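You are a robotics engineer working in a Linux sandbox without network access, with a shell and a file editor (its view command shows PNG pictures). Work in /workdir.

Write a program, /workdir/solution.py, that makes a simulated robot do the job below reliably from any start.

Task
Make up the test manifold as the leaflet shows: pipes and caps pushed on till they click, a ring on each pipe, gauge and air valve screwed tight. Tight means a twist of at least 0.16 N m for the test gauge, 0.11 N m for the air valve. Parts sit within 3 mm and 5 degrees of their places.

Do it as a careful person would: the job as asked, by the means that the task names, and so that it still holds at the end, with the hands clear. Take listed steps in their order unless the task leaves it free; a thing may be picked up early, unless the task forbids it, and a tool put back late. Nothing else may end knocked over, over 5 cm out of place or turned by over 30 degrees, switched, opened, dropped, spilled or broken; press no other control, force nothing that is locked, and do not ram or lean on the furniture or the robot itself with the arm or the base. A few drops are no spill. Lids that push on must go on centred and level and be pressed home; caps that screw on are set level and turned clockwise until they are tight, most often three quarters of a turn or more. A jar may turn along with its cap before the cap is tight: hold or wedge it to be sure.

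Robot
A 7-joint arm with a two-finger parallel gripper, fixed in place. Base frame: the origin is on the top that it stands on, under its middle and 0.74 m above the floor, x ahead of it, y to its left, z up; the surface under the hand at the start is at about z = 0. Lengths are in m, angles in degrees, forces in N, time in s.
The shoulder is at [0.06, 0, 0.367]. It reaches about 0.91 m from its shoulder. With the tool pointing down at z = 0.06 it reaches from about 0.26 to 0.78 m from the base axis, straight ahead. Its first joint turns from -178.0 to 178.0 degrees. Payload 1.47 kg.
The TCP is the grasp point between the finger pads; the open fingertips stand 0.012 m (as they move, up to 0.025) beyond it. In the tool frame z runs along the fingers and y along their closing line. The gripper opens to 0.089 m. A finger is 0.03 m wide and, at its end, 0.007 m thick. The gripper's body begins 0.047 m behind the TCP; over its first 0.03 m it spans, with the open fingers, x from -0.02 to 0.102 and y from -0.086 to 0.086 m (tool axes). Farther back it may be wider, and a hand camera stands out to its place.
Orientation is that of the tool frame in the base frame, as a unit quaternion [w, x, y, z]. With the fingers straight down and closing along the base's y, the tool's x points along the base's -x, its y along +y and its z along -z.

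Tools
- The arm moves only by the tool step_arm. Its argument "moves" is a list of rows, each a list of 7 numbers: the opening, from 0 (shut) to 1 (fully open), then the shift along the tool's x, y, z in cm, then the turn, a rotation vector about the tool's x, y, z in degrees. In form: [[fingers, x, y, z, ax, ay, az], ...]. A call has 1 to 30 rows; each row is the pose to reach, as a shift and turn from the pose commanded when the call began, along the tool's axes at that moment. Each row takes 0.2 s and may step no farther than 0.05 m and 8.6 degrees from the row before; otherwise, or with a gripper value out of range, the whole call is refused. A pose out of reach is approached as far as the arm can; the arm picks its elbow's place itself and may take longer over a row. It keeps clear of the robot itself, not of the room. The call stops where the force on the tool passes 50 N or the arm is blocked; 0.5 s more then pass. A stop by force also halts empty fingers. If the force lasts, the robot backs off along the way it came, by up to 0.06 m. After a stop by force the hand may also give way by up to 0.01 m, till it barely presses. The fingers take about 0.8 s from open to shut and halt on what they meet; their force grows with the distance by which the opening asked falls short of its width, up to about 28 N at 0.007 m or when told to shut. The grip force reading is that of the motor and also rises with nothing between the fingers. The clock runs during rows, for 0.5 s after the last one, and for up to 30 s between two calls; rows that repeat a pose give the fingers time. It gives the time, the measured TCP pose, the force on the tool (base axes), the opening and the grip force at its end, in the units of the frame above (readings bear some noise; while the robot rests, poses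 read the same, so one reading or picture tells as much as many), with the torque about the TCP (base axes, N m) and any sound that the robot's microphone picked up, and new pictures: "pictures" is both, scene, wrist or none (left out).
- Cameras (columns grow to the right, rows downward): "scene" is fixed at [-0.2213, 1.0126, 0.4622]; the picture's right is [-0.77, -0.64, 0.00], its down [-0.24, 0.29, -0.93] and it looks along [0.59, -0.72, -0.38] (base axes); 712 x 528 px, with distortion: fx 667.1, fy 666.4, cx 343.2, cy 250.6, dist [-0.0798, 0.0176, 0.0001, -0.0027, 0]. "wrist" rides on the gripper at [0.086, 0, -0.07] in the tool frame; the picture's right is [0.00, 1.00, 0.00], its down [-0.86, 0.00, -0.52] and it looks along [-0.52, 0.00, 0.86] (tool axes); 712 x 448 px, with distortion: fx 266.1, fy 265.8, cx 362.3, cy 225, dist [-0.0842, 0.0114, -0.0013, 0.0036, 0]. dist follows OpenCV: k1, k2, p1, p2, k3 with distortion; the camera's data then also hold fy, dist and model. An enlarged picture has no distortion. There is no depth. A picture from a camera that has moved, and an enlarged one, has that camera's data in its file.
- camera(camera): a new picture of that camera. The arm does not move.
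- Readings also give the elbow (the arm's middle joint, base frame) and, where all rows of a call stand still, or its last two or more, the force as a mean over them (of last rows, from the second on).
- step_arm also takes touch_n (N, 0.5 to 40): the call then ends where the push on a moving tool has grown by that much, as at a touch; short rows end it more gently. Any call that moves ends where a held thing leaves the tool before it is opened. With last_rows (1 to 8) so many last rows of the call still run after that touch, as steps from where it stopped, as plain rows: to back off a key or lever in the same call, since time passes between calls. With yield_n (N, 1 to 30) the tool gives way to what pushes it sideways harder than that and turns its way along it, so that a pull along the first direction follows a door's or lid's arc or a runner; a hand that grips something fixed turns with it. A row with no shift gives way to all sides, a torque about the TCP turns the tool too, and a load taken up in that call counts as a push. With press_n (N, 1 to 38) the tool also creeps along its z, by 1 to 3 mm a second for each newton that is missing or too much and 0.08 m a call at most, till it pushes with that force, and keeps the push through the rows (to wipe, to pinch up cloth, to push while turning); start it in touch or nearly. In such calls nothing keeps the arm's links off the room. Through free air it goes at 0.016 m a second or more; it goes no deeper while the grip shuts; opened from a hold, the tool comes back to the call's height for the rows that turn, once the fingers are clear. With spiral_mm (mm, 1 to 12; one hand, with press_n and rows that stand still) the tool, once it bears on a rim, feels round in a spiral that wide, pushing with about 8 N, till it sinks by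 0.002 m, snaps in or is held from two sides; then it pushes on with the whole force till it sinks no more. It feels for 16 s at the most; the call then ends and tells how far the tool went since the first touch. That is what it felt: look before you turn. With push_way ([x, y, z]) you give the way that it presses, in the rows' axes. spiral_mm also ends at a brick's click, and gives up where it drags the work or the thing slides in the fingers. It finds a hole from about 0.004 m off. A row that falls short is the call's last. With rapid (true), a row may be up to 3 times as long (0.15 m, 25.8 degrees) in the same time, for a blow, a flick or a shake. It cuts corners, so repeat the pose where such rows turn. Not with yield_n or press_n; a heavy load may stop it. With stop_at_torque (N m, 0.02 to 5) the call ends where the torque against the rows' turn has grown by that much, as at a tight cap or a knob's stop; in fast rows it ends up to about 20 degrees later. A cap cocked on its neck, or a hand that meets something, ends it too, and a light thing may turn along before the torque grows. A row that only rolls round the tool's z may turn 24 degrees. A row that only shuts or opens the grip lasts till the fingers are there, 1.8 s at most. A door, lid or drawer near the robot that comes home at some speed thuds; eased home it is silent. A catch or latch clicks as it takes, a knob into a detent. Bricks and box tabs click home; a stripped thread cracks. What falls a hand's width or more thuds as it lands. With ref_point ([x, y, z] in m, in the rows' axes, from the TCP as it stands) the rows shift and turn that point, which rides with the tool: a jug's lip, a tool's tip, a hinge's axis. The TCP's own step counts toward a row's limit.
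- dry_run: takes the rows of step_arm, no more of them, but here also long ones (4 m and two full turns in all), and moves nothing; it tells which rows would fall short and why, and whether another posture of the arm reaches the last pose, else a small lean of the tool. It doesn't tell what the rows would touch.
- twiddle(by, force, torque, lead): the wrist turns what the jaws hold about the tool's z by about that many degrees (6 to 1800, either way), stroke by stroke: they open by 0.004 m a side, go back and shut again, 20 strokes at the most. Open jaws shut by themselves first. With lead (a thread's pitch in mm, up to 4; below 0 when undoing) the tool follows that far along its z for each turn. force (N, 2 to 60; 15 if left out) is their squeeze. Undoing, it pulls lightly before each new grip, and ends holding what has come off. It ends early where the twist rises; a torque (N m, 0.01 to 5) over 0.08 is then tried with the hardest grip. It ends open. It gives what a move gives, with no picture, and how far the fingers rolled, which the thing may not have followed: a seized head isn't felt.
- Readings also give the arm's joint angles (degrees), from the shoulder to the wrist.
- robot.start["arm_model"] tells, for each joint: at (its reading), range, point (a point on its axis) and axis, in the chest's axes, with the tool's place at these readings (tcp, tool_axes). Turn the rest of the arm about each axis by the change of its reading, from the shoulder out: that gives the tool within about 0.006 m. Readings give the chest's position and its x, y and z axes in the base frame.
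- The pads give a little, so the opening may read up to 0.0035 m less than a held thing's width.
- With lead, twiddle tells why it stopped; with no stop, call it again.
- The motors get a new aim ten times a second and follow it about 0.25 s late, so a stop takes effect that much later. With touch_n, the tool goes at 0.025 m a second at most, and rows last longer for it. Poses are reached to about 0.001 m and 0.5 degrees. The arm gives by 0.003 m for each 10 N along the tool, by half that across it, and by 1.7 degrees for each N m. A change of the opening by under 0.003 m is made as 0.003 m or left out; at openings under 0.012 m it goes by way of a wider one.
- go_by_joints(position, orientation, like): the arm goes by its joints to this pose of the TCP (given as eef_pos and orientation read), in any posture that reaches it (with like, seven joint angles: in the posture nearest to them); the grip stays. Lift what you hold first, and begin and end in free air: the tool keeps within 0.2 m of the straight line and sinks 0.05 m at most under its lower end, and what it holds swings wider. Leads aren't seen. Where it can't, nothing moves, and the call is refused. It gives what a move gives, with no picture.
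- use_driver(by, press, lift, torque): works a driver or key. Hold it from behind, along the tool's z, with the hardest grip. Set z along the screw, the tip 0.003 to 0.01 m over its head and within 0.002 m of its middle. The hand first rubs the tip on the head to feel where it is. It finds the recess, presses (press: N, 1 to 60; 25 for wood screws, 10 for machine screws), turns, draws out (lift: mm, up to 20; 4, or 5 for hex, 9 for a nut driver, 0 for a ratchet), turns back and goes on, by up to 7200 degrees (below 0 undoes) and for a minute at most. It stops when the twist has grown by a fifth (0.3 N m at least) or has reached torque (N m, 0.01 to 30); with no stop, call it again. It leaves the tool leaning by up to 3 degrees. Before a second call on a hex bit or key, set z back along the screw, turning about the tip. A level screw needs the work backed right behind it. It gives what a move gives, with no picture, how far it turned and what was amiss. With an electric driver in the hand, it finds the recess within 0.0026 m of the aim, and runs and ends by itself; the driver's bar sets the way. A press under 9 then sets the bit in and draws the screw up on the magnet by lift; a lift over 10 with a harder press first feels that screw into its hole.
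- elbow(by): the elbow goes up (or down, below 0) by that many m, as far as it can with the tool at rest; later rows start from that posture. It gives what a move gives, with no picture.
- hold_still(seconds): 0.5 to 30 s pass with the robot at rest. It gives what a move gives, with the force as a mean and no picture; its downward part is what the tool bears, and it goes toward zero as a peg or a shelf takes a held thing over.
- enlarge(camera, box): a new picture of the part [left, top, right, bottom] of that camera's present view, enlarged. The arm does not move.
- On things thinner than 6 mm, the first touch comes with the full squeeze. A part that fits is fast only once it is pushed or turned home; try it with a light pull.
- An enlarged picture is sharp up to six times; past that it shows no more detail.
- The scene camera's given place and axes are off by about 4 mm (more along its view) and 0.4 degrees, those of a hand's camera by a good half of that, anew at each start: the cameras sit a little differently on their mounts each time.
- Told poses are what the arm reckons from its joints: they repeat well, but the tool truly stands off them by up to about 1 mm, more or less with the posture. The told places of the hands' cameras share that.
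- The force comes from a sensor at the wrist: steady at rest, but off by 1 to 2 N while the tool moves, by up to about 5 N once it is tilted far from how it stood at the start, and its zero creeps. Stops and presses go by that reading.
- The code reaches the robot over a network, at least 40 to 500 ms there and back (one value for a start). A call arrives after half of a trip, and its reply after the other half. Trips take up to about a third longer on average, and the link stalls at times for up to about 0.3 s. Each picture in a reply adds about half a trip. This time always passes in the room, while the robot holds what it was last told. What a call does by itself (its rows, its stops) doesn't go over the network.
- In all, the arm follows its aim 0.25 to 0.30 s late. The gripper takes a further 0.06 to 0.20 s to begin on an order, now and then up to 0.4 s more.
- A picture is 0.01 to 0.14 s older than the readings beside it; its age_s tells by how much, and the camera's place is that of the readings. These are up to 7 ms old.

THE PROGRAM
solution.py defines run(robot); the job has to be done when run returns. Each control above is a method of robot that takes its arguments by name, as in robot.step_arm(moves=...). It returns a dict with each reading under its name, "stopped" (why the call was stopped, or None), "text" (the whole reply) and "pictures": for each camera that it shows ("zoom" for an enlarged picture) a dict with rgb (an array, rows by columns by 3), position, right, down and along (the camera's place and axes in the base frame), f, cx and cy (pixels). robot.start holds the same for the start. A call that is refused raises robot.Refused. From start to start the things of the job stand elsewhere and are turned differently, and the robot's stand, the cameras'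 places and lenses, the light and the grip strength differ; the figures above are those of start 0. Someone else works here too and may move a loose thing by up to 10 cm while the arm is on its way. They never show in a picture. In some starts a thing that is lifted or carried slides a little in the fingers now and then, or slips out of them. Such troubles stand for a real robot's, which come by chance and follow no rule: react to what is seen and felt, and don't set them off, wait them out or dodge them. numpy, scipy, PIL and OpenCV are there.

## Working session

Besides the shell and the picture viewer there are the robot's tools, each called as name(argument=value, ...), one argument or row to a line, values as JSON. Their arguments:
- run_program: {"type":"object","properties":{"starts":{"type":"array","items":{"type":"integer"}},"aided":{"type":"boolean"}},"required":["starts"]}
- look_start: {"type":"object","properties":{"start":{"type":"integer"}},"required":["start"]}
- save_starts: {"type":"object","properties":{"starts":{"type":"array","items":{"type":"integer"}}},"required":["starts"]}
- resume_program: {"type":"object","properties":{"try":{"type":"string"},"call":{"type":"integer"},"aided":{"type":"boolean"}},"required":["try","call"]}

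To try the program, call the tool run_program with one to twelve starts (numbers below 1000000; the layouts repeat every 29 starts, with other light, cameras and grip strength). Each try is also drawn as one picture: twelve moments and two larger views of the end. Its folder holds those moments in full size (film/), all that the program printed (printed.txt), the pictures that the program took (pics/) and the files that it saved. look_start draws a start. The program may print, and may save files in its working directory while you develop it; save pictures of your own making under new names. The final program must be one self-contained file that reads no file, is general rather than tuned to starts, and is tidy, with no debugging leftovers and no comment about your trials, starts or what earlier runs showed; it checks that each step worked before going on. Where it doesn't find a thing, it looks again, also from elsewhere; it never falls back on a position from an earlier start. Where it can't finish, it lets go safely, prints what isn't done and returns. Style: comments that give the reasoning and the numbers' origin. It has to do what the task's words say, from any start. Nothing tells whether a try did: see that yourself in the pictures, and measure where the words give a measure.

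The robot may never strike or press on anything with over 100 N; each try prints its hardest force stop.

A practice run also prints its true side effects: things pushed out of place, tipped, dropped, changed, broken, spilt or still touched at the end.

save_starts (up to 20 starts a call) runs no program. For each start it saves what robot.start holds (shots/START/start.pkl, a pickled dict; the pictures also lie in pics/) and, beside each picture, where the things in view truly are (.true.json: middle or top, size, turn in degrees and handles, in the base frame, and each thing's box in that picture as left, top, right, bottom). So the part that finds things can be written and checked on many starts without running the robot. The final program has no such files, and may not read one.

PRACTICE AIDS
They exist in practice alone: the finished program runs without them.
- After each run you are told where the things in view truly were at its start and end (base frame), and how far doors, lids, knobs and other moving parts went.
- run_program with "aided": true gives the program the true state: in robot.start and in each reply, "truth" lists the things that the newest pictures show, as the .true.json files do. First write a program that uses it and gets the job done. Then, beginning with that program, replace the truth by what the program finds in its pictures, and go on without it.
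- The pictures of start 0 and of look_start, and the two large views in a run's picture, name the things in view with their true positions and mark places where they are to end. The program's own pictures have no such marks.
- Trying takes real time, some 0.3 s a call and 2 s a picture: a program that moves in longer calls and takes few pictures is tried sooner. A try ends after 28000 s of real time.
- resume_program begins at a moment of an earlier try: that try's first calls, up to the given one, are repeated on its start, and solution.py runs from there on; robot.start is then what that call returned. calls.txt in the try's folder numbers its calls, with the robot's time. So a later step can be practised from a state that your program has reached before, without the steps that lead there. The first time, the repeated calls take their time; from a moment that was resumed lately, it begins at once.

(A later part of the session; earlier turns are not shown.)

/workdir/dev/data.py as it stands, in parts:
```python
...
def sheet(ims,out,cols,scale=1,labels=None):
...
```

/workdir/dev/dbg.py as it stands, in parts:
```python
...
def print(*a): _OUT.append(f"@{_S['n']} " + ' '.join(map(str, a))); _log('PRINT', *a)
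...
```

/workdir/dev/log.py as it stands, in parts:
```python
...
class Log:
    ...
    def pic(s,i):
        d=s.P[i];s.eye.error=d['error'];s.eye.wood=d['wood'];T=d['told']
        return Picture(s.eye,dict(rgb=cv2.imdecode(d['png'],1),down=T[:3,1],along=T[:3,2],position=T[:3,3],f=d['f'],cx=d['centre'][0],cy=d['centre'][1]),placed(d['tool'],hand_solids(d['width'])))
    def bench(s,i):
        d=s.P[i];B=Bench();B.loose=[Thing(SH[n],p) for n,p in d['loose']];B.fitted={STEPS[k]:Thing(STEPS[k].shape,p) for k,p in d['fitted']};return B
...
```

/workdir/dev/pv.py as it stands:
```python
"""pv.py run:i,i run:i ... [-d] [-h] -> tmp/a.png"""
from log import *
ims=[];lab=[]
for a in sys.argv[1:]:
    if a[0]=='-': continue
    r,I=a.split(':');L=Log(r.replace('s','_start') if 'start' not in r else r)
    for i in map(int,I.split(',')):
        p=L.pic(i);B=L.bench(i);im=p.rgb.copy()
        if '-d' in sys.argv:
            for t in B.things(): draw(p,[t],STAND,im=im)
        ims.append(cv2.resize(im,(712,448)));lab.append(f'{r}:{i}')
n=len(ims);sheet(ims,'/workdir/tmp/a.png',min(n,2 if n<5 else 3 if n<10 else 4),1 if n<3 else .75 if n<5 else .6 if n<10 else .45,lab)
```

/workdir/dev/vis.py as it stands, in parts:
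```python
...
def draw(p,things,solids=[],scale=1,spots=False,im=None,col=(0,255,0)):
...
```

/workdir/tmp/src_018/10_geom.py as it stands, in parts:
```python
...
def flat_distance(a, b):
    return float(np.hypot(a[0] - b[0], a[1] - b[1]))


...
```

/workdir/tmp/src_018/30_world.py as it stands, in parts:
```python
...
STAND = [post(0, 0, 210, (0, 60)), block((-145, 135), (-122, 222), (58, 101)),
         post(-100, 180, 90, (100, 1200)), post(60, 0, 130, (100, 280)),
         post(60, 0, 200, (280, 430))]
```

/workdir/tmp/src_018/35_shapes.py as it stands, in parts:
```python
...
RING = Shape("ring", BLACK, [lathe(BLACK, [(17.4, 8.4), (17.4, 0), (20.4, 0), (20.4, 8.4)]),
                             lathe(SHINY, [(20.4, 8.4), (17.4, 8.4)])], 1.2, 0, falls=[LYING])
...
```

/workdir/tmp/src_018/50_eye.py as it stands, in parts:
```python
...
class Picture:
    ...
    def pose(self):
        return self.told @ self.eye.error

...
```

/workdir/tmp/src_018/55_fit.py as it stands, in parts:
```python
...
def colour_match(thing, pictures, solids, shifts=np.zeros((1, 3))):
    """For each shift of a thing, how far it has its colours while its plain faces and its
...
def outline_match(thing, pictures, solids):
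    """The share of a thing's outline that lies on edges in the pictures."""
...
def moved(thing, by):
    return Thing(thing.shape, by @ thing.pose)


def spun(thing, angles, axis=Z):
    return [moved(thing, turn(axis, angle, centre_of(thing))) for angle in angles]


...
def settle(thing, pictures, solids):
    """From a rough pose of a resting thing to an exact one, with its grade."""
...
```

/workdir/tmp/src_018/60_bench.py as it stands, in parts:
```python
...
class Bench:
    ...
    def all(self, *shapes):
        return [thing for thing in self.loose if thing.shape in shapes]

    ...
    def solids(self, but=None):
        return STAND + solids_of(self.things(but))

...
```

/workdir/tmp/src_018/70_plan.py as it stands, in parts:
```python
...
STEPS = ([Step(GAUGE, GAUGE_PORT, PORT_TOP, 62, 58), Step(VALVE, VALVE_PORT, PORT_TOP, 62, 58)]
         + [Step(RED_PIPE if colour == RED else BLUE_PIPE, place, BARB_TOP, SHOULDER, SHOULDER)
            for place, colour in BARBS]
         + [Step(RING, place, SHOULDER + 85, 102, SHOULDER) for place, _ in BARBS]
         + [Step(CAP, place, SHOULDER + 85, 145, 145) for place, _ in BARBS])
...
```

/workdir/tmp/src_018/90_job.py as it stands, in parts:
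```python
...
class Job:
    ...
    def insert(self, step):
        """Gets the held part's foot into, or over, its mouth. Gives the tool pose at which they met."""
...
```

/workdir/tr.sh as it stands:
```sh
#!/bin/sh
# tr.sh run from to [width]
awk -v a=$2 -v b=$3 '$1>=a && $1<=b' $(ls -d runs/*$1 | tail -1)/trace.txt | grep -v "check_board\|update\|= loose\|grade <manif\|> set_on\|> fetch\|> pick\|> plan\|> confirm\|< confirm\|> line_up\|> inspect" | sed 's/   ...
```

```bash
cd /workdir && export OMP_NUM_THREADS=1 OPENBLAS_NUM_THREADS=1; cat dev/ins.py | head -40; grep -h "spiral" runs/018_*/trace.txt | wc -l; grep -h "> insert" runs/018_*/trace.txt | wc -l; for s in 1 3 5 9 16 10 11 12; do grep -B3 "spiral" runs/018_start$s/trace.txt | grep -v "^--\|< is_on\|7r" | sed 's/  */ /g; s/stopped in row//; s/z\[.*//' | cut -d' ' -f2,4- | cut -c1-175 | sed "s/^/s$s /"; done | grep -A1 -B1 "is_on .\(ring\|cap\|red\|blue\)"
```

```text
"""ins.py runprefix: per insertion: depths and events"""
import sys,re,glob,collections,numpy as np
R=collections.defaultdict(list)
for d in sorted(glob.glob(f'/workdir/runs/{sys.argv[1]}*')):
    cur=None
    for l in open(d+'/trace.txt'):
        m=re.search(r'> insert \[([a-z ]+) \(',l)
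        if m: name=m[1].split()[-1];cur=[];z0=None;ih=''
        if cur is None: continue
        m=re.search(r'INHAND.*true-fit (\[.*\]) tilt (\d+) fit (\d+)',l)
        if m: ih=re.sub(r' +',' ',m[1])+f't{m[2]}/{m[3]}'
        m=re.search(r'< line_up P\[(.*?)\]z\[(.*?)\]',l)
        if m: P0=np.array(m[1].split(),float);z0=P0[2];cur.append('|'+ih)
        m=re.search(r'\. \d+r \[.*?\] (\{.*\})? ?\[(.*?)\] F \[(.*?)\]',l)
        if m and z0:
            P=np.array(m[2].split(),float);F=np.array(m[3].split(),float)
            if 'spiral' in l: cur.append(f"S{z0-P[2]:.0f}r{np.hypot(*(P-P0)[:2]):.1f}"+('' if 'sank and' in l else '?'))
            elif 'STOP' in l: cur.append(f"t{z0-P[2]:.1f}")
            if 'HEARD' in l: cur.append(f"H{z0-P[2]:.0f}/{F[2]:.0f}N")
        if '> secure' in l or '! set_on' in l: R[name].append(d.split('start')[1]+':'+' '.join(cur));cur=None
for k,v in R.items():
    if len(sys.argv)<3 or k in sys.argv[2:]: print(k,'  '.join(v))
32
117
s1 710 . 30r [0.14 4.76 0. ] {'touch_n': 4} [ 252.2 -383.3 192.2] F [-0.5 -0.5 0.7] Tz 0.02 w 19.9 STOP  20: touch 
s1 710 > is_on [ring (115, 40)] P[ 252.1 -383.1 194.1]
s1 711 . 2r [ 0.14 0. -0. ] {'press_n': 8, 'spiral_mm': 4} [ 250.5 -384.1 120.5] F [-0.9 0.1 4.4] Tz 0.01 w 19.9 STOP  2: it sank and bears again, or is held from two sides 
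s1 784 . 30r [0.19 4.58 0. ] {'touch_n': 4} [ 335.8 -384.3 195.3] F [-0.8 -0.4 0.6] Tz 0.0 w 24.8 STOP  20: touch 
s1 784 > is_on [cap (25, 40)] P[ 336.2 -384. 196.8]
s1 785 . 2r [ 0.19 -0. 0. ] {'press_n': 8, 'spiral_mm': 4} [ 335. -384.1 176.1] F [-1.4 -0.2 4.7] Tz 0.0 w 24.8 STOP  2: it sank and bears again, or is held from two sides 
s1 884 . 30r [0.19 4.74 0. ] {'touch_n': 4} [ 294.3 -305.2 192.3] F [-0.5 -0.1 0.8] Tz 0.01 w 24.1 STOP  19: touch 
s1 884 > is_on [cap (70, -40)] P[ 294.2 -305.1 194. ]
s1 885 . 2r [0.19 0. 0. ] {'press_n': 8, 'spiral_mm': 4} [ 294.3 -304.8 173.5] F [-0.7 0.2 4.5] Tz 0.02 w 24.1 STOP  2: it sank and bears again, or is held from two sides 
--
s3 456 . 30r [0.14 4.76 0. ] {'touch_n': 4} [359.2 -7.8 193.1] F [-0.1 -0.6 -0.8] Tz 0.01 w 20.4 STOP  18: touch 
s3 456 > is_on [ring (70, -40)] P[359.4 -7.9 194.1]
s3 457 . 2r [ 0.14 0. -0. ] {'press_n': 8, 'spiral_mm': 4} [358.9 -8.2 120.3] F [-0.2 -1. 0.7] Tz 0.01 w 20.4 STOP  2: it sank and bears again, or is held from two sides 
s5 539 . 30r [ 0.19 4.74 -0. ] {'touch_n': 4} [ 385.4 -166.6 192.3] F [-0.3 -0.5 -0.5] Tz 0.02 w 24.3 STOP  20: touch 
s5 539 > is_on [cap (115, 40)] P[ 385.6 -166. 194.1]
s5 540 . 2r [0.19 0. 0. ] {'press_n': 8, 'spiral_mm': 4} [ 384.6 -167.2 173.6] F [-1.6 -0.3 6.2] Tz 0.03 w 24.3 STOP  2: it sank and bears again, or is held from two sides 
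s9 452 . 30r [ 0.14 4.76 -0. ] {'touch_n': 4} [ 390.7 -345.7 192.8] F [-0.1 -0.2 0.1] Tz 0.0 w 20.3 STOP  19: touch 
s9 452 > is_on [ring (115, 40)] P[ 390.8 -345.2 194.4]
s9 453 . 2r [0.14 0. 0. ] {'press_n': 8, 'spiral_mm': 4} [ 390.7 -345.4 184.6] F [-0.6 1.2 6. ] Tz 0.0 w 20.3 STOP  2: it sank and bears again, or is held from two sides 
s9 611 . 30r [ 0.19 4.74 -0. ] {'touch_n': 4} [ 390.6 -344.3 191.2] F [-0.1 -0.4 0.6] Tz -0.01 w 24.3 STOP  20: touch 
s9 611 > is_on [cap (115, 40)] P[ 390.8 -344.7 194.1]
s9 612 . 2r [0.19 0. 0. ] {'press_n': 8, 'spiral_mm': 4} [ 390.2 -344.8 186.1] F [-1. 0.4 7.6] Tz 0.0 w 24.0 
s16 355 . 30r [0.14 4.76 0. ] {'touch_n': 4} [389.5 145.2 193.4] F [-0.3 0. 0.5] Tz 0.0 w 20.0 STOP  19: touch 
s16 355 > is_on [ring (25, 40)] P[389.4 144.7 194.5]
s16 356 . 2r [ 0.14 -0. 0. ] {'press_n': 8, 'spiral_mm': 4} [388.8 145.5 120.5] F [-0.6 0.1 2. ] Tz 0.01 w 20.0 STOP  2: it sank and bears again, or is held from two sides 
s16 484 . 30r [0.19 4.74 0. ] {'touch_n': 4} [389.6 56. 192.3] F [-0.3 0. -1.3] Tz 0.01 w 24.1 STOP  19: touch 
s16 484 > is_on [cap (115, 40)] P[389.7 56. 194.4]
s16 485 . 2r [0.19 0. 0. ] {'press_n': 8, 'spiral_mm': 4} [389.5 55.7 173.8] F [-2.2 -0.3 5.7] Tz 0.01 w 24.1 STOP  2: it sank and bears again, or is held from two sides 
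s16 541 . 30r [0.19 4.74 0. ] {'touch_n': 4} [309.5 101.7 192.2] F [-0.7 0.1 -0.6] Tz 0.01 w 24.8 STOP  19: touch 
s16 541 > is_on [cap (70, -40)] P[309.3 101.8 194.1]
s16 542 . 2r [0.19 0. 0. ] {'press_n': 8, 'spiral_mm': 4} [309.6 100.6 173.4] F [-1.6 -1.4 5.9] Tz 0.01 w 24.8 STOP  2: it sank and bears again, or is held from two sides 
s10 392 . 30r [0.14 4.76 0. ] {'touch_n': 4} [308.1 343.3 194.4] F [-0.2 0.1 1.2] Tz 0.01 w 20.0 STOP  18: touch 
s10 392 > is_on [ring (-20, -40)] P[308.1 342.8 194.7]
s10 393 . 2r [0.14 0. 0. ] {'press_n': 8, 'spiral_mm': 4} [309.6 342. 120.7] F [-0.8 -0.1 3.5] Tz 0.01 w 20.0 STOP  2: it sank and bears again, or is held from two sides 
s10 417 . 30r [ 0.14 4.76 -0. ] {'touch_n': 4} [310.2 252.5 193.1] F [-0.2 0.1 1.3] Tz 0.01 w 20.4 STOP  19: touch 
s10 417 > is_on [ring (70, -40)] P[310.4 252.4 194. ]
s10 418 . 2r [ 0.14 0. -0. ] {'press_n': 8, 'spiral_mm': 4} [310. 252. 120.9] F [-0.7 -0.5 3. ] Tz 0.01 w 20.4 STOP  2: it sank and bears again, or is held from two sides 
s10 481 . 30r [ 0.19 4.74 -0. ] {'touch_n': 4} [391.3 208.2 192.9] F [-0.2 0.1 0.6] Tz 0.01 w 24.4 STOP  19: touch 
s10 481 > is_on [cap (115, 40)] P[391. 208.5 194.4]
s10 482 . 2r [0.19 0. 0. ] {'press_n': 8, 'spiral_mm': 4} [390.5 207.1 174.1] F [-1.5 -0.5 6.9] Tz 0.0 w 24.4 STOP  2: it sank and bears again, or is held from two sides 
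s10 512 . 30r [0.19 4.74 0. ] {'touch_n': 4} [309.4 343.2 192.7] F [-0.7 -0.4 1. ] Tz 0.0 w 24.8 STOP  18: touch 
s10 512 > is_on [cap (-20, -40)] P[309.5 343.1 194. ]
s10 513 . 2r [0.19 0. 0. ] {'press_n': 8, 'spiral_mm': 4} [309.3 342.6 173.5] F [-1. -1.2 4.7] Tz 0.01 w 24.8 STOP  2: it sank and bears again, or is held from two sides 
s10 541 . 30r [ 0.19 4.11 -0. ] {'touch_n': 4} [309.9 254.4 196.6] F [-0.8 -0.6 1.1] Tz 0.04 w 24.4 STOP  19: touch 
s10 541 > is_on [cap (70, -40)] P[310.1 255. 197.6]
s10 542 . 2r [ 0.19 0. -0. ] {'press_n': 8, 'spiral_mm': 4} [309.7 252.9 176.3] F [-0.9 -0.8 6.9] Tz 0.01 w 24.4 STOP  2: it sank and bears again, or is held from two sides HEARD 
s11 412 . 30r [0.14 4.76 0. ] {'touch_n': 4} [ 384.7 -166.3 194.1] F [-0.2 0.1 0.6] Tz -0.01 w 20.3 STOP  19: touch 
s11 412 > is_on [ring (115, 40)] P[ 385. -166.2 196.7]
s11 413 . 2r [0.14 0. 0. ] {'press_n': 8, 'spiral_mm': 4} [ 383.6 -165.4 188.4] F [0.1 0.5 7.5] Tz -0.02 w 20.0 STOP  2: it sank and bears again, or is held from two sides 
s11 418 . 30r [ 0.14 4.76 -0. ] {'touch_n': 4} [ 383.7 -166.9 188.6] F [-0.3 0.1 1. ] Tz -0.02 w 20.0 STOP  23: touch 
s11 418 > is_on [ring (115, 40)] P[ 383.5 -166.7 196.4]
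s11 419 . 2r [0.14 0. 0. ] {'press_n': 8, 'spiral_mm': 6} [ 382.1 -164.5 188.2] F [-1.8 1.4 7.8] Tz -0.01 w 20.0 STOP  2: it sank and bears again, or is held from two sides 
s11 424 . 30r [0.14 4.76 0. ] {'touch_n': 4} [ 382.6 -167.1 189.6] F [-0.6 0.5 0.7] Tz -0.01 w 20.0 STOP  22: touch 
s11 424 > is_on [ring (115, 40)] P[ 382.2 -166.8 196.2]
s11 425 . 2r [ 0.14 0. -0. ] {'press_n': 8, 'spiral_mm': 8} [ 378.2 -170.1 188. ] F [-2. 1.4 8. ] Tz -0.01 w 20.0 STOP  2: it sank and bears again, or is held from two sides 
s11 473 . 30r [ 0.14 4.76 -0. ] {'touch_n': 4} [ 382.4 -164.6 193.4] F [-0.5 0.4 0.4] Tz 0.0 w 20.3 STOP  19: touch 
s11 473 > is_on [ring (115, 40)] P[ 381.8 -164.3 194.3]
s11 474 . 2r [0.14 0. 0. ] {'press_n': 8, 'spiral_mm': 4} [ 377.9 -163.1 120.3] F [-0.8 -0. 6.5] Tz -0.15 w 20.0 
s11 498 . 30r [ 0.14 4.76 -0. ] {'touch_n': 4} [419.9 -11.6 192.9] F [-0.4 0.4 0.7] Tz 0.01 w 20.3 STOP  19: touch 
s11 498 > is_on [ring (-20, -40)] P[419.6 -11.7 194.5]
s11 499 . 2r [ 0.14 0. -0. ] {'press_n': 8, 'spiral_mm': 4} [419.3 -12.1 120.6] F [-0.5 0.3 3. ] Tz 0.01 w 20.0 STOP  2: it sank and bears again, or is held from two sides 
s11 627 . 30r [ 0.14 4.76 -0. ] {'touch_n': 4} [356.1 -71.9 193. ] F [-0.6 0.5 1. ] Tz 0.01 w 20.0 STOP  18: touch 
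s11 627 > is_on [ring (70, -40)] P[356.4 -72.1 193.7]
s11 628 . 2r [0.14 0. 0. ] {'press_n': 8, 'spiral_mm': 4} [356.2 -72.3 186.7] F [-1.9 0.6 5.7] Tz 0.02 w 20.0 STOP  2: it sank and bears again, or is held from two sides 
s11 633 . 30r [0.14 4.76 0. ] {'touch_n': 4} [356.6 -72.1 188.3] F [-0.4 0.7 1.3] Tz 0.03 w 20.0 STOP  21: touch 
s11 633 > is_on [ring (70, -40)] P[356. -72.3 193.7]
s11 634 . 2r [ 0.14 0. -0. ] {'press_n': 8, 'spiral_mm': 6} [356. -69.5 182.4] F [-2. 0.4 8.6] Tz -0.03 w 20.0 STOP  2: it sank and bears again, or is held from two sides 
s11 662 . 30r [0.19 4.1 0. ] {'touch_n': 4} [440.3 -98. 196.3] F [-0.2 1. 0.6] Tz -0.08 w 24.5 STOP  20: touch 
s11 662 > is_on [cap (25, 40)] P[439.2 -97.8 198.4]
s11 663 . 2r [0.19 0. 0. ] {'press_n': 8, 'spiral_mm': 4} [440.7 -97.6 176.5] F [1.6 0.4 6.3] Tz -0.1 w 24.5 STOP  2: it sank and bears again, or is held from two sides HEARD snap
s11 688 . 30r [ 0.19 4.74 -0. ] {'touch_n': 4} [ 376.7 -160. 192.6] F [-0.3 0.8 1.2] Tz 0.02 w 24.5 STOP  19: touch 
s11 688 > is_on [cap (115, 40)] P[ 376.5 -159.9 194.2]
s11 689 . 2r [0.19 0. 0. ] {'press_n': 8, 'spiral_mm': 4} [ 376.2 -159.1 173.4] F [-0.8 1.1 5. ] Tz 0.02 w 24.5 STOP  2: it sank and bears again, or is held from two sides 
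s11 719 . 30r [0.19 4.74 0. ] {'touch_n': 4} [421.1 -7.9 193.1] F [-1. 0.5 0.7] Tz 0.0 w 24.8 STOP  19: touch 
s11 719 > is_on [cap (-20, -40)] P[420.6 -8. 194.3]
s11 720 . 2r [ 0.19 0. -0. ] {'press_n': 8, 'spiral_mm': 4} [420.6 -8.1 173.7] F [-1.2 0.4 4.8] Tz 0.01 w 24.8 STOP  2: it sank and bears again, or is held from two sides 
s11 751 . 30r [ 0.19 4.74 -0. ] {'touch_n': 4} [355.1 -70.6 192.6] F [0. 0.6 0.6] Tz 0.01 w 24.5 STOP  19: touch 
s11 751 > is_on [cap (70, -40)] P[355.1 -70.3 194.6]
s11 752 . 2r [ 0.19 0. -0. ] {'press_n': 8, 'spiral_mm': 4} [353.3 -69.9 173.2] F [-0.6 1.4 7. ] Tz 0.0 w 24.5 STOP  2: it sank and bears again, or is held from two sides 
--
s12 407 . 30r [ 0.14 4.76 -0. ] {'touch_n': 4} [451.4 387. 193. ] F [0.3 0.3 1.6] Tz 0.02 w 20.4 STOP  20: touch 
s12 407 > is_on [ring (25, 40)] P[451. 386.9 194.9]
s12 408 . 2r [ 0.14 0. -0. ] {'press_n': 8, 'spiral_mm': 4} [450.9 386.9 120.5] F [-0.2 0. 3.4] Tz 0.01 w 20.4 STOP  2: it sank and bears again, or is held from two sides 
s12 510 . 30r [ 0.19 4.11 -0. ] {'touch_n': 4} [448.3 387.6 196.7] F [0.4 0.5 2. ] Tz -0.02 w 24.0 STOP  20: touch 
s12 510 > is_on [cap (25, 40)] P[447.5 387.5 198.7]
s12 511 . 2r [ 0.19 0. -0. ] {'press_n': 8, 'spiral_mm': 4} [441.5 389.2 178. ] F [ 0.6 -0.5 8.6] Tz 0.01 w 24.0 STOP  2: it sank and bears again, or is held from two sides 
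```

```bash
cd /workdir && ./tr.sh 018_start9 400 410 150; echo; ./tr.sh 018_start9 604 623 170; echo;  grep -n "HEARD" runs/018_start9/trace.txt | sed 's/  */ /g' | cut -c1-160
```

```text
400 . pic 57 [234, 0, 530, 186]
400 grade <ring [ 390.8 -254.2 82. ] tilt0.0 yaw-90.1> 0.51
400 < inspect <ring [24.7 40.2 82. ] tilt0.0 yaw0.0>
400 < secure True
400 < complete None
400 > complete [ring (115, 40)]
400 > look [166.6 72.8 4.2] 0.080 0.250 20
401 . J[-36 26 -1 91 65 44 7] [ 684.4 -328.3 377.6] F [ 0.2 0. -0.2] Tz -0.03 w 32.3 
402 . J[-31 22 -5 97 126 -7 20] [ 559.4 -459.2 363.1] F [ 0.3 0.7 -0.5] Tz -0.1 w 32.3 
403 . J[-16 35 21 107 138 -37 27] [522.5 -78.5 128. ] F [0.1 0.1 0.1] Tz -0.01 w 32.3 
404 . J[ -3 49 49 118 149 -67 34] [264.1 139.8 134.6] F [-0.3 -0.2 0.5] Tz 0.0 w 32.3 
405 . 2r [ 0.36 -0. -0. ] [264.6 139.7 134.4] F [ 0. -0.2 0.5] Tz -0.02 w 32.3 
406 . pic 58 [227, 56, 499, 227]
406 < plan ((3.396 P[161.7 72.3 30.2]z[-0.26 0. -0.97]x0 G20 [ 0. 0. 1000.]) None)
407 . 2r [0.36 0. 0. ] [264.6 139.7 134.4] F [ 0. -0.2 0.5] Tz -0.03 w 32.3 
407 REFUSED go_by_joints it found no way there; nothing moved
408 . J[-26 52 68 142 132 -59 -21] [210.1 87. 110.4] F [-0.3 -0.4 0.4] Tz -0.02 w 32.3 
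408 REFUSED go_by_joints it found no way there; nothing moved
409 . J[-37 54 77 154 123 -55 -49] [184.3 76. 104.6] F [-0.2 -0.2 0.3] Tz 0.0 w 32.3 
409 REFUSED go_by_joints it found no way there; nothing moved
409 REFUSED go_by_joints it found no way there; nothing moved
409 ! pick a joint move was refused: it found no way there; nothing moved
409 ! fetch a joint move was refused: it found no way there; nothing moved
409 PRINT ring: a joint move was refused: it found no way there; nothing moved
409 > regroup [ring (115, 40)]
409 > clear_hand ring
410 . 10r [ 0.36 -9.36 0. ] [185.1 75.5 204.4] F [-0.3 -0.2 0.2] Tz -0.01 w 32.3 
410 > refind_board
410 > look [ 350.7 -229.4 -0. ] 0.250 0.450

604 . 2r [0.19 0. 0. ] [ 494.3 -314.2 27.1] F [ 0.1 -0.5 0.1] Tz 0.0 w 24.3 
605 . 7r [ 0.19 -7. 0. ] [ 494.9 -313.9 97.4] F [ 0.2 -0.3 -0.1] Tz -0.01 w 24.3 
605 > insert [cap (115, 40)]
606 . J[-42 5 -4 120 0 56 -61] [ 390.9 -344.7 278.8] F [ 0.3 -0.4 -0.3] Tz -0.01 w 24.3 
607 . J[-42 10 -4 124 1 46 -62] [ 390.6 -345. 219.2] F [ 0.1 -0.4 -0.1] Tz 0.0 w 24.3 
608 . 2r [ 0.19 -0. 0. ] [ 390.6 -345. 219.5] F [ 0. -0.4 0. ] Tz -0.01 w 24.3 
608 > sight_in [cap (115, 40)] P[-0.3 0.1 27.1]z[ 0. 0. -1.]x105
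609 . pic 94 [245, 195, 479, 342]
609 < sight_in (P[ 390.7 -344.7 192.3]z[0. 0. 1.]x-90 [ 390.9 -344.4 166.9])
609 INHAND cap true-prior [0.6 0.1 0.1] true-fit [ 0.3 -0.3 0.2] tilt 0 fit 0 pic 94
610 . 2r [ 0.19 -0. -0.16] [ 390.6 -345. 219.5] F [ 0.1 -0.3 -0.1] Tz -0.01 w 24.3 
610 < line_up P[ 390.8 -344.7 194.1]z[ 0. 0. -1.]x15
611 . 30r [ 0.19 4.74 -0. ] {'touch_n': 4} [ 390.6 -344.3 191.2] F [-0.1 -0.4 0.6] Tz -0.01 w 24.3 STOP  20: touch 
611 > is_on [cap (115, 40)] P[ 390.8 -344.7 194.1]z[ 0. 0. -1.]x15
611 < is_on False
612 . 2r [0.19 0. 0. ] {'press_n': 8, 'spiral_mm': 4} [ 390.2 -344.8 186.1] F [-1. 0.4 7.6] Tz 0.0 w 24.0 
612 > is_on [cap (115, 40)] P[ 390.8 -344.7 194.1]z[ 0. 0. -1.]x15
612 < is_on False
613 . 4r [ 0.19 -3.3 -0. ] [ 384.3 -338.5 203.9] F [ -1.4 3.5 -14.9] Tz 0.01 w 24.0 
614 . pic 95 [90, 49, 427, 261]
614 > sight_in [cap (115, 40)] P[ 0.1 -0.3 27.2]z[ 0. 0. -1.]x105
615 . pic 96 [249, 199, 475, 342]
615 < sight_in (P[ 384.6 -339.3 175.6]z[ 0.01 -0.02 1. ]x-91 [ 390.7 -344.7 167. ])
615 INHAND cap true-prior [ 3.7 -5.1 10.8] true-fit [ 3.3 -3.4 11.9] tilt 1 fit 1 pic 96
616 . 3r [ 0.19 -1.65 -0. ] [ 392.9 -348. 230.8] F [ 0.1 -0.4 -0.1] Tz -0.01 w 24.0 
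616 > sight_in [cap (115, 40)] P[ 0.1 1.5 28.3]z[ 0. 0. -1.]x105
617 . pic 97 [248, 191, 484, 339]
617 < sight_in (P[ 392.6 -348.7 202.7]z[-0.01 0.01 1. ]x-91 [ 386.4 -347.3 167.7])
617 INHAND cap true-prior [-0.7 1.6 1.9] true-fit [0.6 0.5 1.8] tilt 1 fit 1 pic 97
618 . 2r [ 0.19 -0.06 0.12] [ 390.1 -351.8 231.5] F [ 0.1 -0.3 -0.2] Tz -0.01 w 24.0 
618 > sight_in [cap (115, 40)] P[-0.9 0.2 28.1]z[ 0. 0. -1.]x105
619 . pic 98 [239, 185, 486, 341]
619 < sight_in (P[ 389.6 -352.4 203.4]z[-0.01 0.01 1. ]x-91 [ 386.2 -347.3 167.7])
619 INHAND cap true-prior [1.4 0.3 2.1] true-fit [1.6 0.3 2.1] tilt 1 fit 1 pic 98
620 . 2r [0.19 0. 0. ] [ 390.1 -351.7 231.5] F [ 0.1 -0.2 -0.3] Tz -0.01 w 24.0 
620 > sight_in [cap (115, 40)] P[-1. 0.1 28. ]z[ 0. 0. -1.]x105
621 . pic 99 [238, 185, 486, 341]
621 < sight_in (P[ 389.6 -352.4 203.5]z[-0.01 0.01 1. ]x-91 [ 386.1 -347.3 167.7])
621 INHAND cap true-prior [1.6 0.2 2.1] true-fit [1.6 0.2 2. ] tilt 1 fit 1 pic 99
622 . 2r [0.19 0. 0. ] [ 390.1 -351.7 231.5] F [-0.1 -0.2 -0.3] Tz -0.01 w 24.0 
622 ! line_up the cap cannot be lined up
622 ! insert the cap cannot be lined up
622 ! set_on the cap cannot be lined up
622 PRINT cap: the cap cannot be lined up
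622 > regroup [cap (115, 40)]
622 > clear_hand cap
623 . 2r [ 0.19 -1. -0. ] [ 389.6 -351. 241.7] F [ 0.2 -0.2 -0.3] Tz -0.01 w 24.0 
623 > put_down cap (0.018 P[ 130. -448.2 28. ]z[-0. 0. -1.]x105 G24 [ 0. 0. 1000.])

447: 285 714.9 . 5r [ 0. 0.2 -0. ] [ 391.8 -255.6 191.3] F [-5.1 5. 22. ] Tz -0.04 w 0.0 HEARD snap 
502: 311 773.2 . 5r [ 0.09 0.2 -0. ] [ 390.8 -345. 155.3] F [-3.4 3.9 15.6] Tz 0.02 w 16.0 HEARD snap 
559: 338 831.5 . 5r [0.09 0.2 0. ] [ 310.4 -209.7 156.8] F [-4. 2.1 16.8] Tz -0.04 w 15.7 HEARD snap 
620: 369 896.9 . 5r [ 0.09 0.2 -0. ] [ 311.8 -300.5 152.5] F [-2.9 3.2 17.6] Tz 0.0 w 16.0 HEARD snap 
1062: 589 1400.5 . 5r [ 0. 0.2 -0. ] [ 390.2 -254.5 196.4] F [-4.8 2.8 27.1] Tz 0.01 w 0.0 HEARD snap 
1284: 698 1624.7 . 5r [0.19 0.2 0. ] [ 385.1 -348.4 172.2] F [-2.5 2.6 14.5] Tz -0.02 w 24.3 HEARD snap 
1343: 726 1680.0 . 5r [ 0.19 0.2 -0. ] [ 308.4 -210.9 172.6] F [-2.9 2.5 16.5] Tz 0.02 w 24.3 HEARD snap 
1405: 758 1744.8 . 2r [0.41 0. 0. ] [ 306.9 -301.3 168.2] F [ 0.5 -0.1 0.3] Tz 0.0 w 36.8 HEARD snap 
```

```bash
cd /workdir && export OMP_NUM_THREADS=1 OPENBLAS_NUM_THREADS=1; ./tr.sh 018_start11 396 427 150 | grep "plan\|INHAND\|grade\|2r \[ *0.14 *-*0. *-*0. *\] \[\|pic" ; ./tr.sh 018_start11 615 640 150 | grep "plan\|INHAND\|grade"; ./tr.sh 018_start9 746 758 130; python dev/pv.py 018s11:$(./tr.sh 018_start11 405 420 150 | grep INHAND | awk '{print $NF}' | head -2 | paste -sd,),$(./tr.sh 018_start11 615 640 150 | grep INHAND | awk '{print $NF}' | head -2 | paste -sd,)
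```

```text
398 . pic 56 [227, 36, 500, 207]
398 < plan ((1.637 P[466.9 197. 27.2]z[-0. 0. -1.]x30 G20 [ 0. 0. 1000.]) None)
402 . pic 57 [302, 172, 421, 246]
402 grade <ring [466.3 196.3 -0. ] tilt0.0 yaw0.0> 0.46
405 . 2r [ 0.14 0. -0. ] [466.3 196.1 27. ] F [-0.4 0.3 0.6] Tz -0.01 w 20.3 
409 . 2r [ 0.14 0. -0. ] [ 384.1 -166.3 219.1] F [-0.4 -0. 0.3] Tz -0.01 w 20.3 
410 . pic 58 [245, 197, 480, 345]
410 INHAND ring true-prior [-0.1 -2.7 -0.3] true-fit [ 0.3 -2.8 2.4] tilt 0 fit 0 pic 58
415 . pic 59 [171, 111, 543, 345]
416 . pic 60 [250, 197, 477, 340]
416 INHAND ring true-prior [ 0.3 -2.3 4.5] true-fit [ 0. -3.7 4.2] tilt 31 fit 2 pic 60
421 . pic 61 [171, 111, 542, 344]
422 . pic 62 [249, 197, 479, 342]
422 INHAND ring true-prior [-0.9 -3.3 4.8] true-fit [-0.8 -4.2 4.7] tilt 31 fit 1 pic 62
427 . pic 63 [173, 116, 537, 345]
617 grade <ring [437.5 258. 8.4] tilt179.3 yaw150.8> 0.53
625 INHAND ring true-prior [ 0.7 -0.5 -0.1] true-fit [ 1.3 -0.2 -0.2] tilt 1 fit 0 pic 111
631 INHAND ring true-prior [1.5 0.2 0.1] true-fit [1.3 0.1 0.1] tilt 12 fit 0 pic 113
746 . 2r [ 0.19 -0.01 -0. ] [ 305.3 -300.8 219.8] F [ 0.4 -0.1 -0.1] Tz -0.01 w 24.8 
746 > sight_in [cap (70, -40)] P[-0.2 -0.2 27.6]z[ 0. 0. -1.]x-90
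747 . pic 124 [245, 195, 479, 342]
747 < sight_in (P[ 305.7 -300.7 192.2]z[-0. -0. 1.]x-91 [ 306.6 -300.9 167.1])
747 INHAND cap true-prior [-0.5 -0.1 0.3] true-fit [-0.7 -0.3 0.3] tilt 0 fit 0 pic 124
748 . 2r [ 0.19 -0.01 -0.28] [ 306.3 -301. 219.6] F [ 0.3 -0.3 0. ] Tz -0.01 w 24.8 
748 < line_up P[ 306.1 -300.9 194.7]z[ 0. 0. -1.]x179
749 . 30r [0.19 4.74 0. ] {'touch_n': 4} [ 305.8 -301. 173.9] F [0.4 0. 0.1] Tz -0.01 w 24.8 STOP  30: touch 
749 > is_on [cap (70, -40)] P[ 306.1 -300.9 194.7]z[ 0. 0. -1.]x179
749 < is_on True
749 < insert P[ 305.8 -301. 194.7]z[ 0. 0.01 -1. ]x179
749 > push 0.170
750 . 5r [0.19 0.2 0. ] [ 306.3 -301.5 173.8] F [-0.7 1.5 5.1] Tz -0.01 w 24.8 
751 . 5r [0.19 0.2 0. ] [ 306.3 -301.3 173.9] F [-1. 1.1 8.6] Tz -0.01 w 24.8 
752 . 5r [0.19 0.2 0. ] [ 306.5 -301.3 173.9] F [-2.7 2.9 13.3] Tz 0.0 w 24.8 
753 . 5r [0.19 0.2 0. ] [ 307. -301.4 173.1] F [-1.7 3.5 15.8] Tz -0.02 w 24.8 
754 . 5r [0.19 0.2 0. ] [ 306.7 -301.4 171.8] F [-0. 2.7 14.6] Tz -0.01 w 24.8 
755 . 5r [0.19 0.2 0. ] [ 306.6 -301.2 170.4] F [-0.6 1. 15.3] Tz -0.01 w 24.8 
756 . 5r [0.19 0.2 0. ] [ 306.9 -301.4 168.2] F [-0.4 0.8 15.2] Tz -0.01 w 24.8 
757 . 4r [ 0.19 -0.83 0.11] [ 306.9 -301.3 168.3] F [ 0.6 -0.2 0.6] Tz -0.01 w 24.8 
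758 . 2r [0.41 0. 0. ] [ 306.9 -301.3 168.2] F [ 0.5 -0.1 0.3] Tz 0.0 w 36.8 HEARD snap 
```

View /workdir/tmp/a.png

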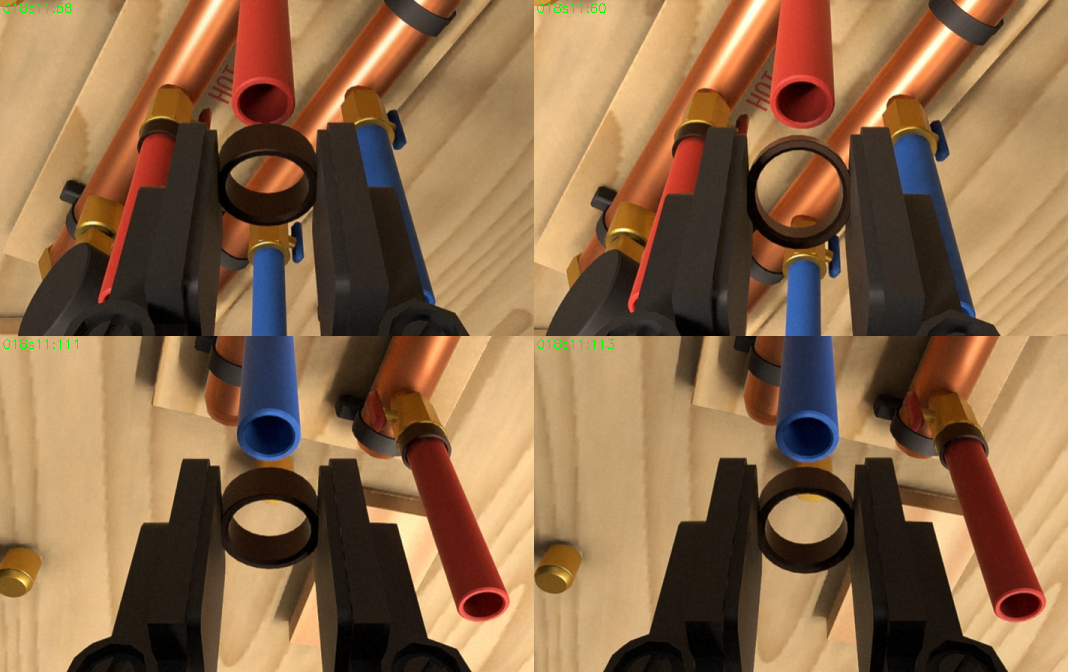

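```bash
cd /workdir && export OMP_NUM_THREADS=1 OPENBLAS_NUM_THREADS=1
cat dev/log.py dev/close.py; cat > tmp/t1.py <<'E'
import sys;sys.path.insert(0,'/workdir/dev')
from log import *
ims=[];lab=[]
L=Log('018_start11');p=L.pic(57);B=L.bench(57)
t=min(B.all(RING),key=lambda t:flat_distance(t.pose[:3,3],(.467,.197)));print(t.pose[:3,3])
m,f=settle(t,[p],B.solids(t));im=p.rgb.copy();draw(p,[f],STAND,im=im);ims+=[p.rgb,im];print(m,f.pose[:3,3],p.eye.error[:3,3])
L=Log('018_start12');p=L.pic(14);B=L.bench(14);g=moved(B.fitted[STEPS[0]],B.board);so=B.solids(STEPS[0])
im=p.rgb.copy();draw(p,[g],STAND,im=im);ims+=[p.rgb,im]
for a in range(-90,91,15):
    h=spun(g,[a])[0];print(a,colour_match(h,[p],so).round(2),round(outline_match(h,[p],so),2),end='; ')
sheet([cv2.resize(i,(712,448)) for i in ims],'/workdir/tmp/a.png',2,.75,['']*4)
E
python tmp/t1.py
```

```text
from vis import *
SH={s.name:s for s in vars(lib).values() if isinstance(s,Shape)}
class Log:
    def __init__(s,run):
        s.dir=sorted(glob.glob(f'/workdir/runs/*{run}'))[-1];s.P=pickle.load(open(s.dir+'/log.pkl','rb'));s.n=int(s.dir.split('start')[-1])
        r=Fake(s.n%29);s.arm=Arm(r,lambda:[]);s.eye=Eye(r,s.arm)
    def pic(s,i):
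        d=s.P[i];s.eye.error=d['error'];s.eye.wood=d['wood'];T=d['told']
        return Picture(s.eye,dict(rgb=cv2.imdecode(d['png'],1),down=T[:3,1],along=T[:3,2],position=T[:3,3],f=d['f'],cx=d['centre'][0],cy=d['centre'][1]),placed(d['tool'],hand_solids(d['width'])))
    def bench(s,i):
        d=s.P[i];B=Bench();B.loose=[Thing(SH[n],p) for n,p in d['loose']];B.fitted={STEPS[k]:Thing(STEPS[k].shape,p) for k,p in d['fitted']};return B
    def held(s,i,shape): return Thing(shape,s.P[i]['tool']@inverse(s.P[i]['grip'][0]))
if __name__=='__main__':
    L=Log(sys.argv[1]);ims=[];I=[int(a) for a in sys.argv[2:] if a[0]!='-']
    for i in I:
        p=L.pic(i);B=L.bench(i);im=p.rgb.copy()
        if '-d' in sys.argv:
            for t in B.things(): draw(p,[t],STAND,im=im)
        ims.append(cv2.resize(im,(712,448)))
    sheet(ims,'/workdir/tmp/a.png',min(len(I),2 if len(I)<5 else 3),1 if len(I)<5 else .66,I)
"""close.py run...: regrade locate looks, confirms and in-hand views"""
from log import *
import time,re,collections
R=collections.defaultdict(list)
for r in sys.argv[1:]:
    L=Log(r.replace('s','_start'));mode=None
    for l in open(L.dir+'/trace.txt'):
        m=re.search(r'> complete \[([a-z ]+) \((-?\d+), (-?\d+)',l)
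        if m: sh=SH[m[1]];step=[s for s in STEPS if s.shape is sh and s.place==(int(m[2]),int(m[3]))][0]
        if '0.080 0.250 20' in l: mode='look'
        if '> confirm' in l and '] [' not in l and '> [' not in l[30:]: mode='confirm'
        if '> sight_in' in l: mode='hand'
        m=re.search(r'\. pic (\d+)',l)
        if m and mode:
            i=int(m[1]);p=L.pic(i);B=L.bench(i);TH=[t for t in true_things([t for t in L.P[i]['truth'] or [] if 'centre' in t]) if t.shape is sh]
            if mode=='hand':
                if i+1<len(L.P):
                    t=Thing(sh,L.P[i]['tool']@inverse(L.P[i+1]['grip'][0]))
                    R['hand',sh.name[-5:]].append((round(float(grade(t,[p],[])),2),f'{r}:{i}'))
                    seat=B.board@at(*step.place);host=(Thing(PORT, seat) if step.mouth == PORT_TOP else Thing(BARB, seat) if step.mouth == BARB_TOP else Thing(RED_PIPE if step.place[1]>0 else BLUE_PIPE, seat @ at(z=SHOULDER)))
                    h=refine(host,[p],solids_of([t]),play(0,3));R['host',sh.name[-5:]].append((round(float(grade(h,[p],solids_of([t]))),2),f'{r}:{i}'))
            elif B.all(sh):
                t=min(B.all(sh),key=lambda t:np.linalg.norm(p.project(centre_of(t))-p.size/2));mark,b=measure(t,[p],B.solids(t))
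                d=min([np.linalg.norm(b.pose[:3,3]-o.pose[:3,3]) for o in TH]+[1])*1000
                R[mode,sh.name[-5:]].append((round(float(mark),2),f'{r}:{i}'+(f' OFF{d:.0f}' if d>3 else '')))
                if d>3 and mark>.3: print('off',mode,sh.name,r,i,round(d),round(mark,2))
            mode=None
for k,v in sorted(R.items()): v=sorted(v);print(*k,len(v),*[f'{a} {b[3:]};' for a,b in v[:4]],'med',np.median([a for a,b in v]).round(2))
[ 4.66947038e-01  1.97034908e-01 -4.91168173e-09]
0.32735418713490494 [ 4.66310506e-01  1.96261197e-01 -4.12838191e-09] [0.00030991 0.0002296  0.00361456]
-90 [0.51] 0.56; -75 [0.58] 0.48; -60 [0.64] 0.42; -45 [0.6] 0.49; -30 [0.59] 0.45; -15 [0.72] 0.43; 0 [0.76] 0.98; 15 [0.65] 0.49; 30 [0.42] 0.46; 45 [0.34] 0.47; 60 [0.4] 0.5; 75 [-0.18] 0.42; 90 [-0.18] 0.44; 
```

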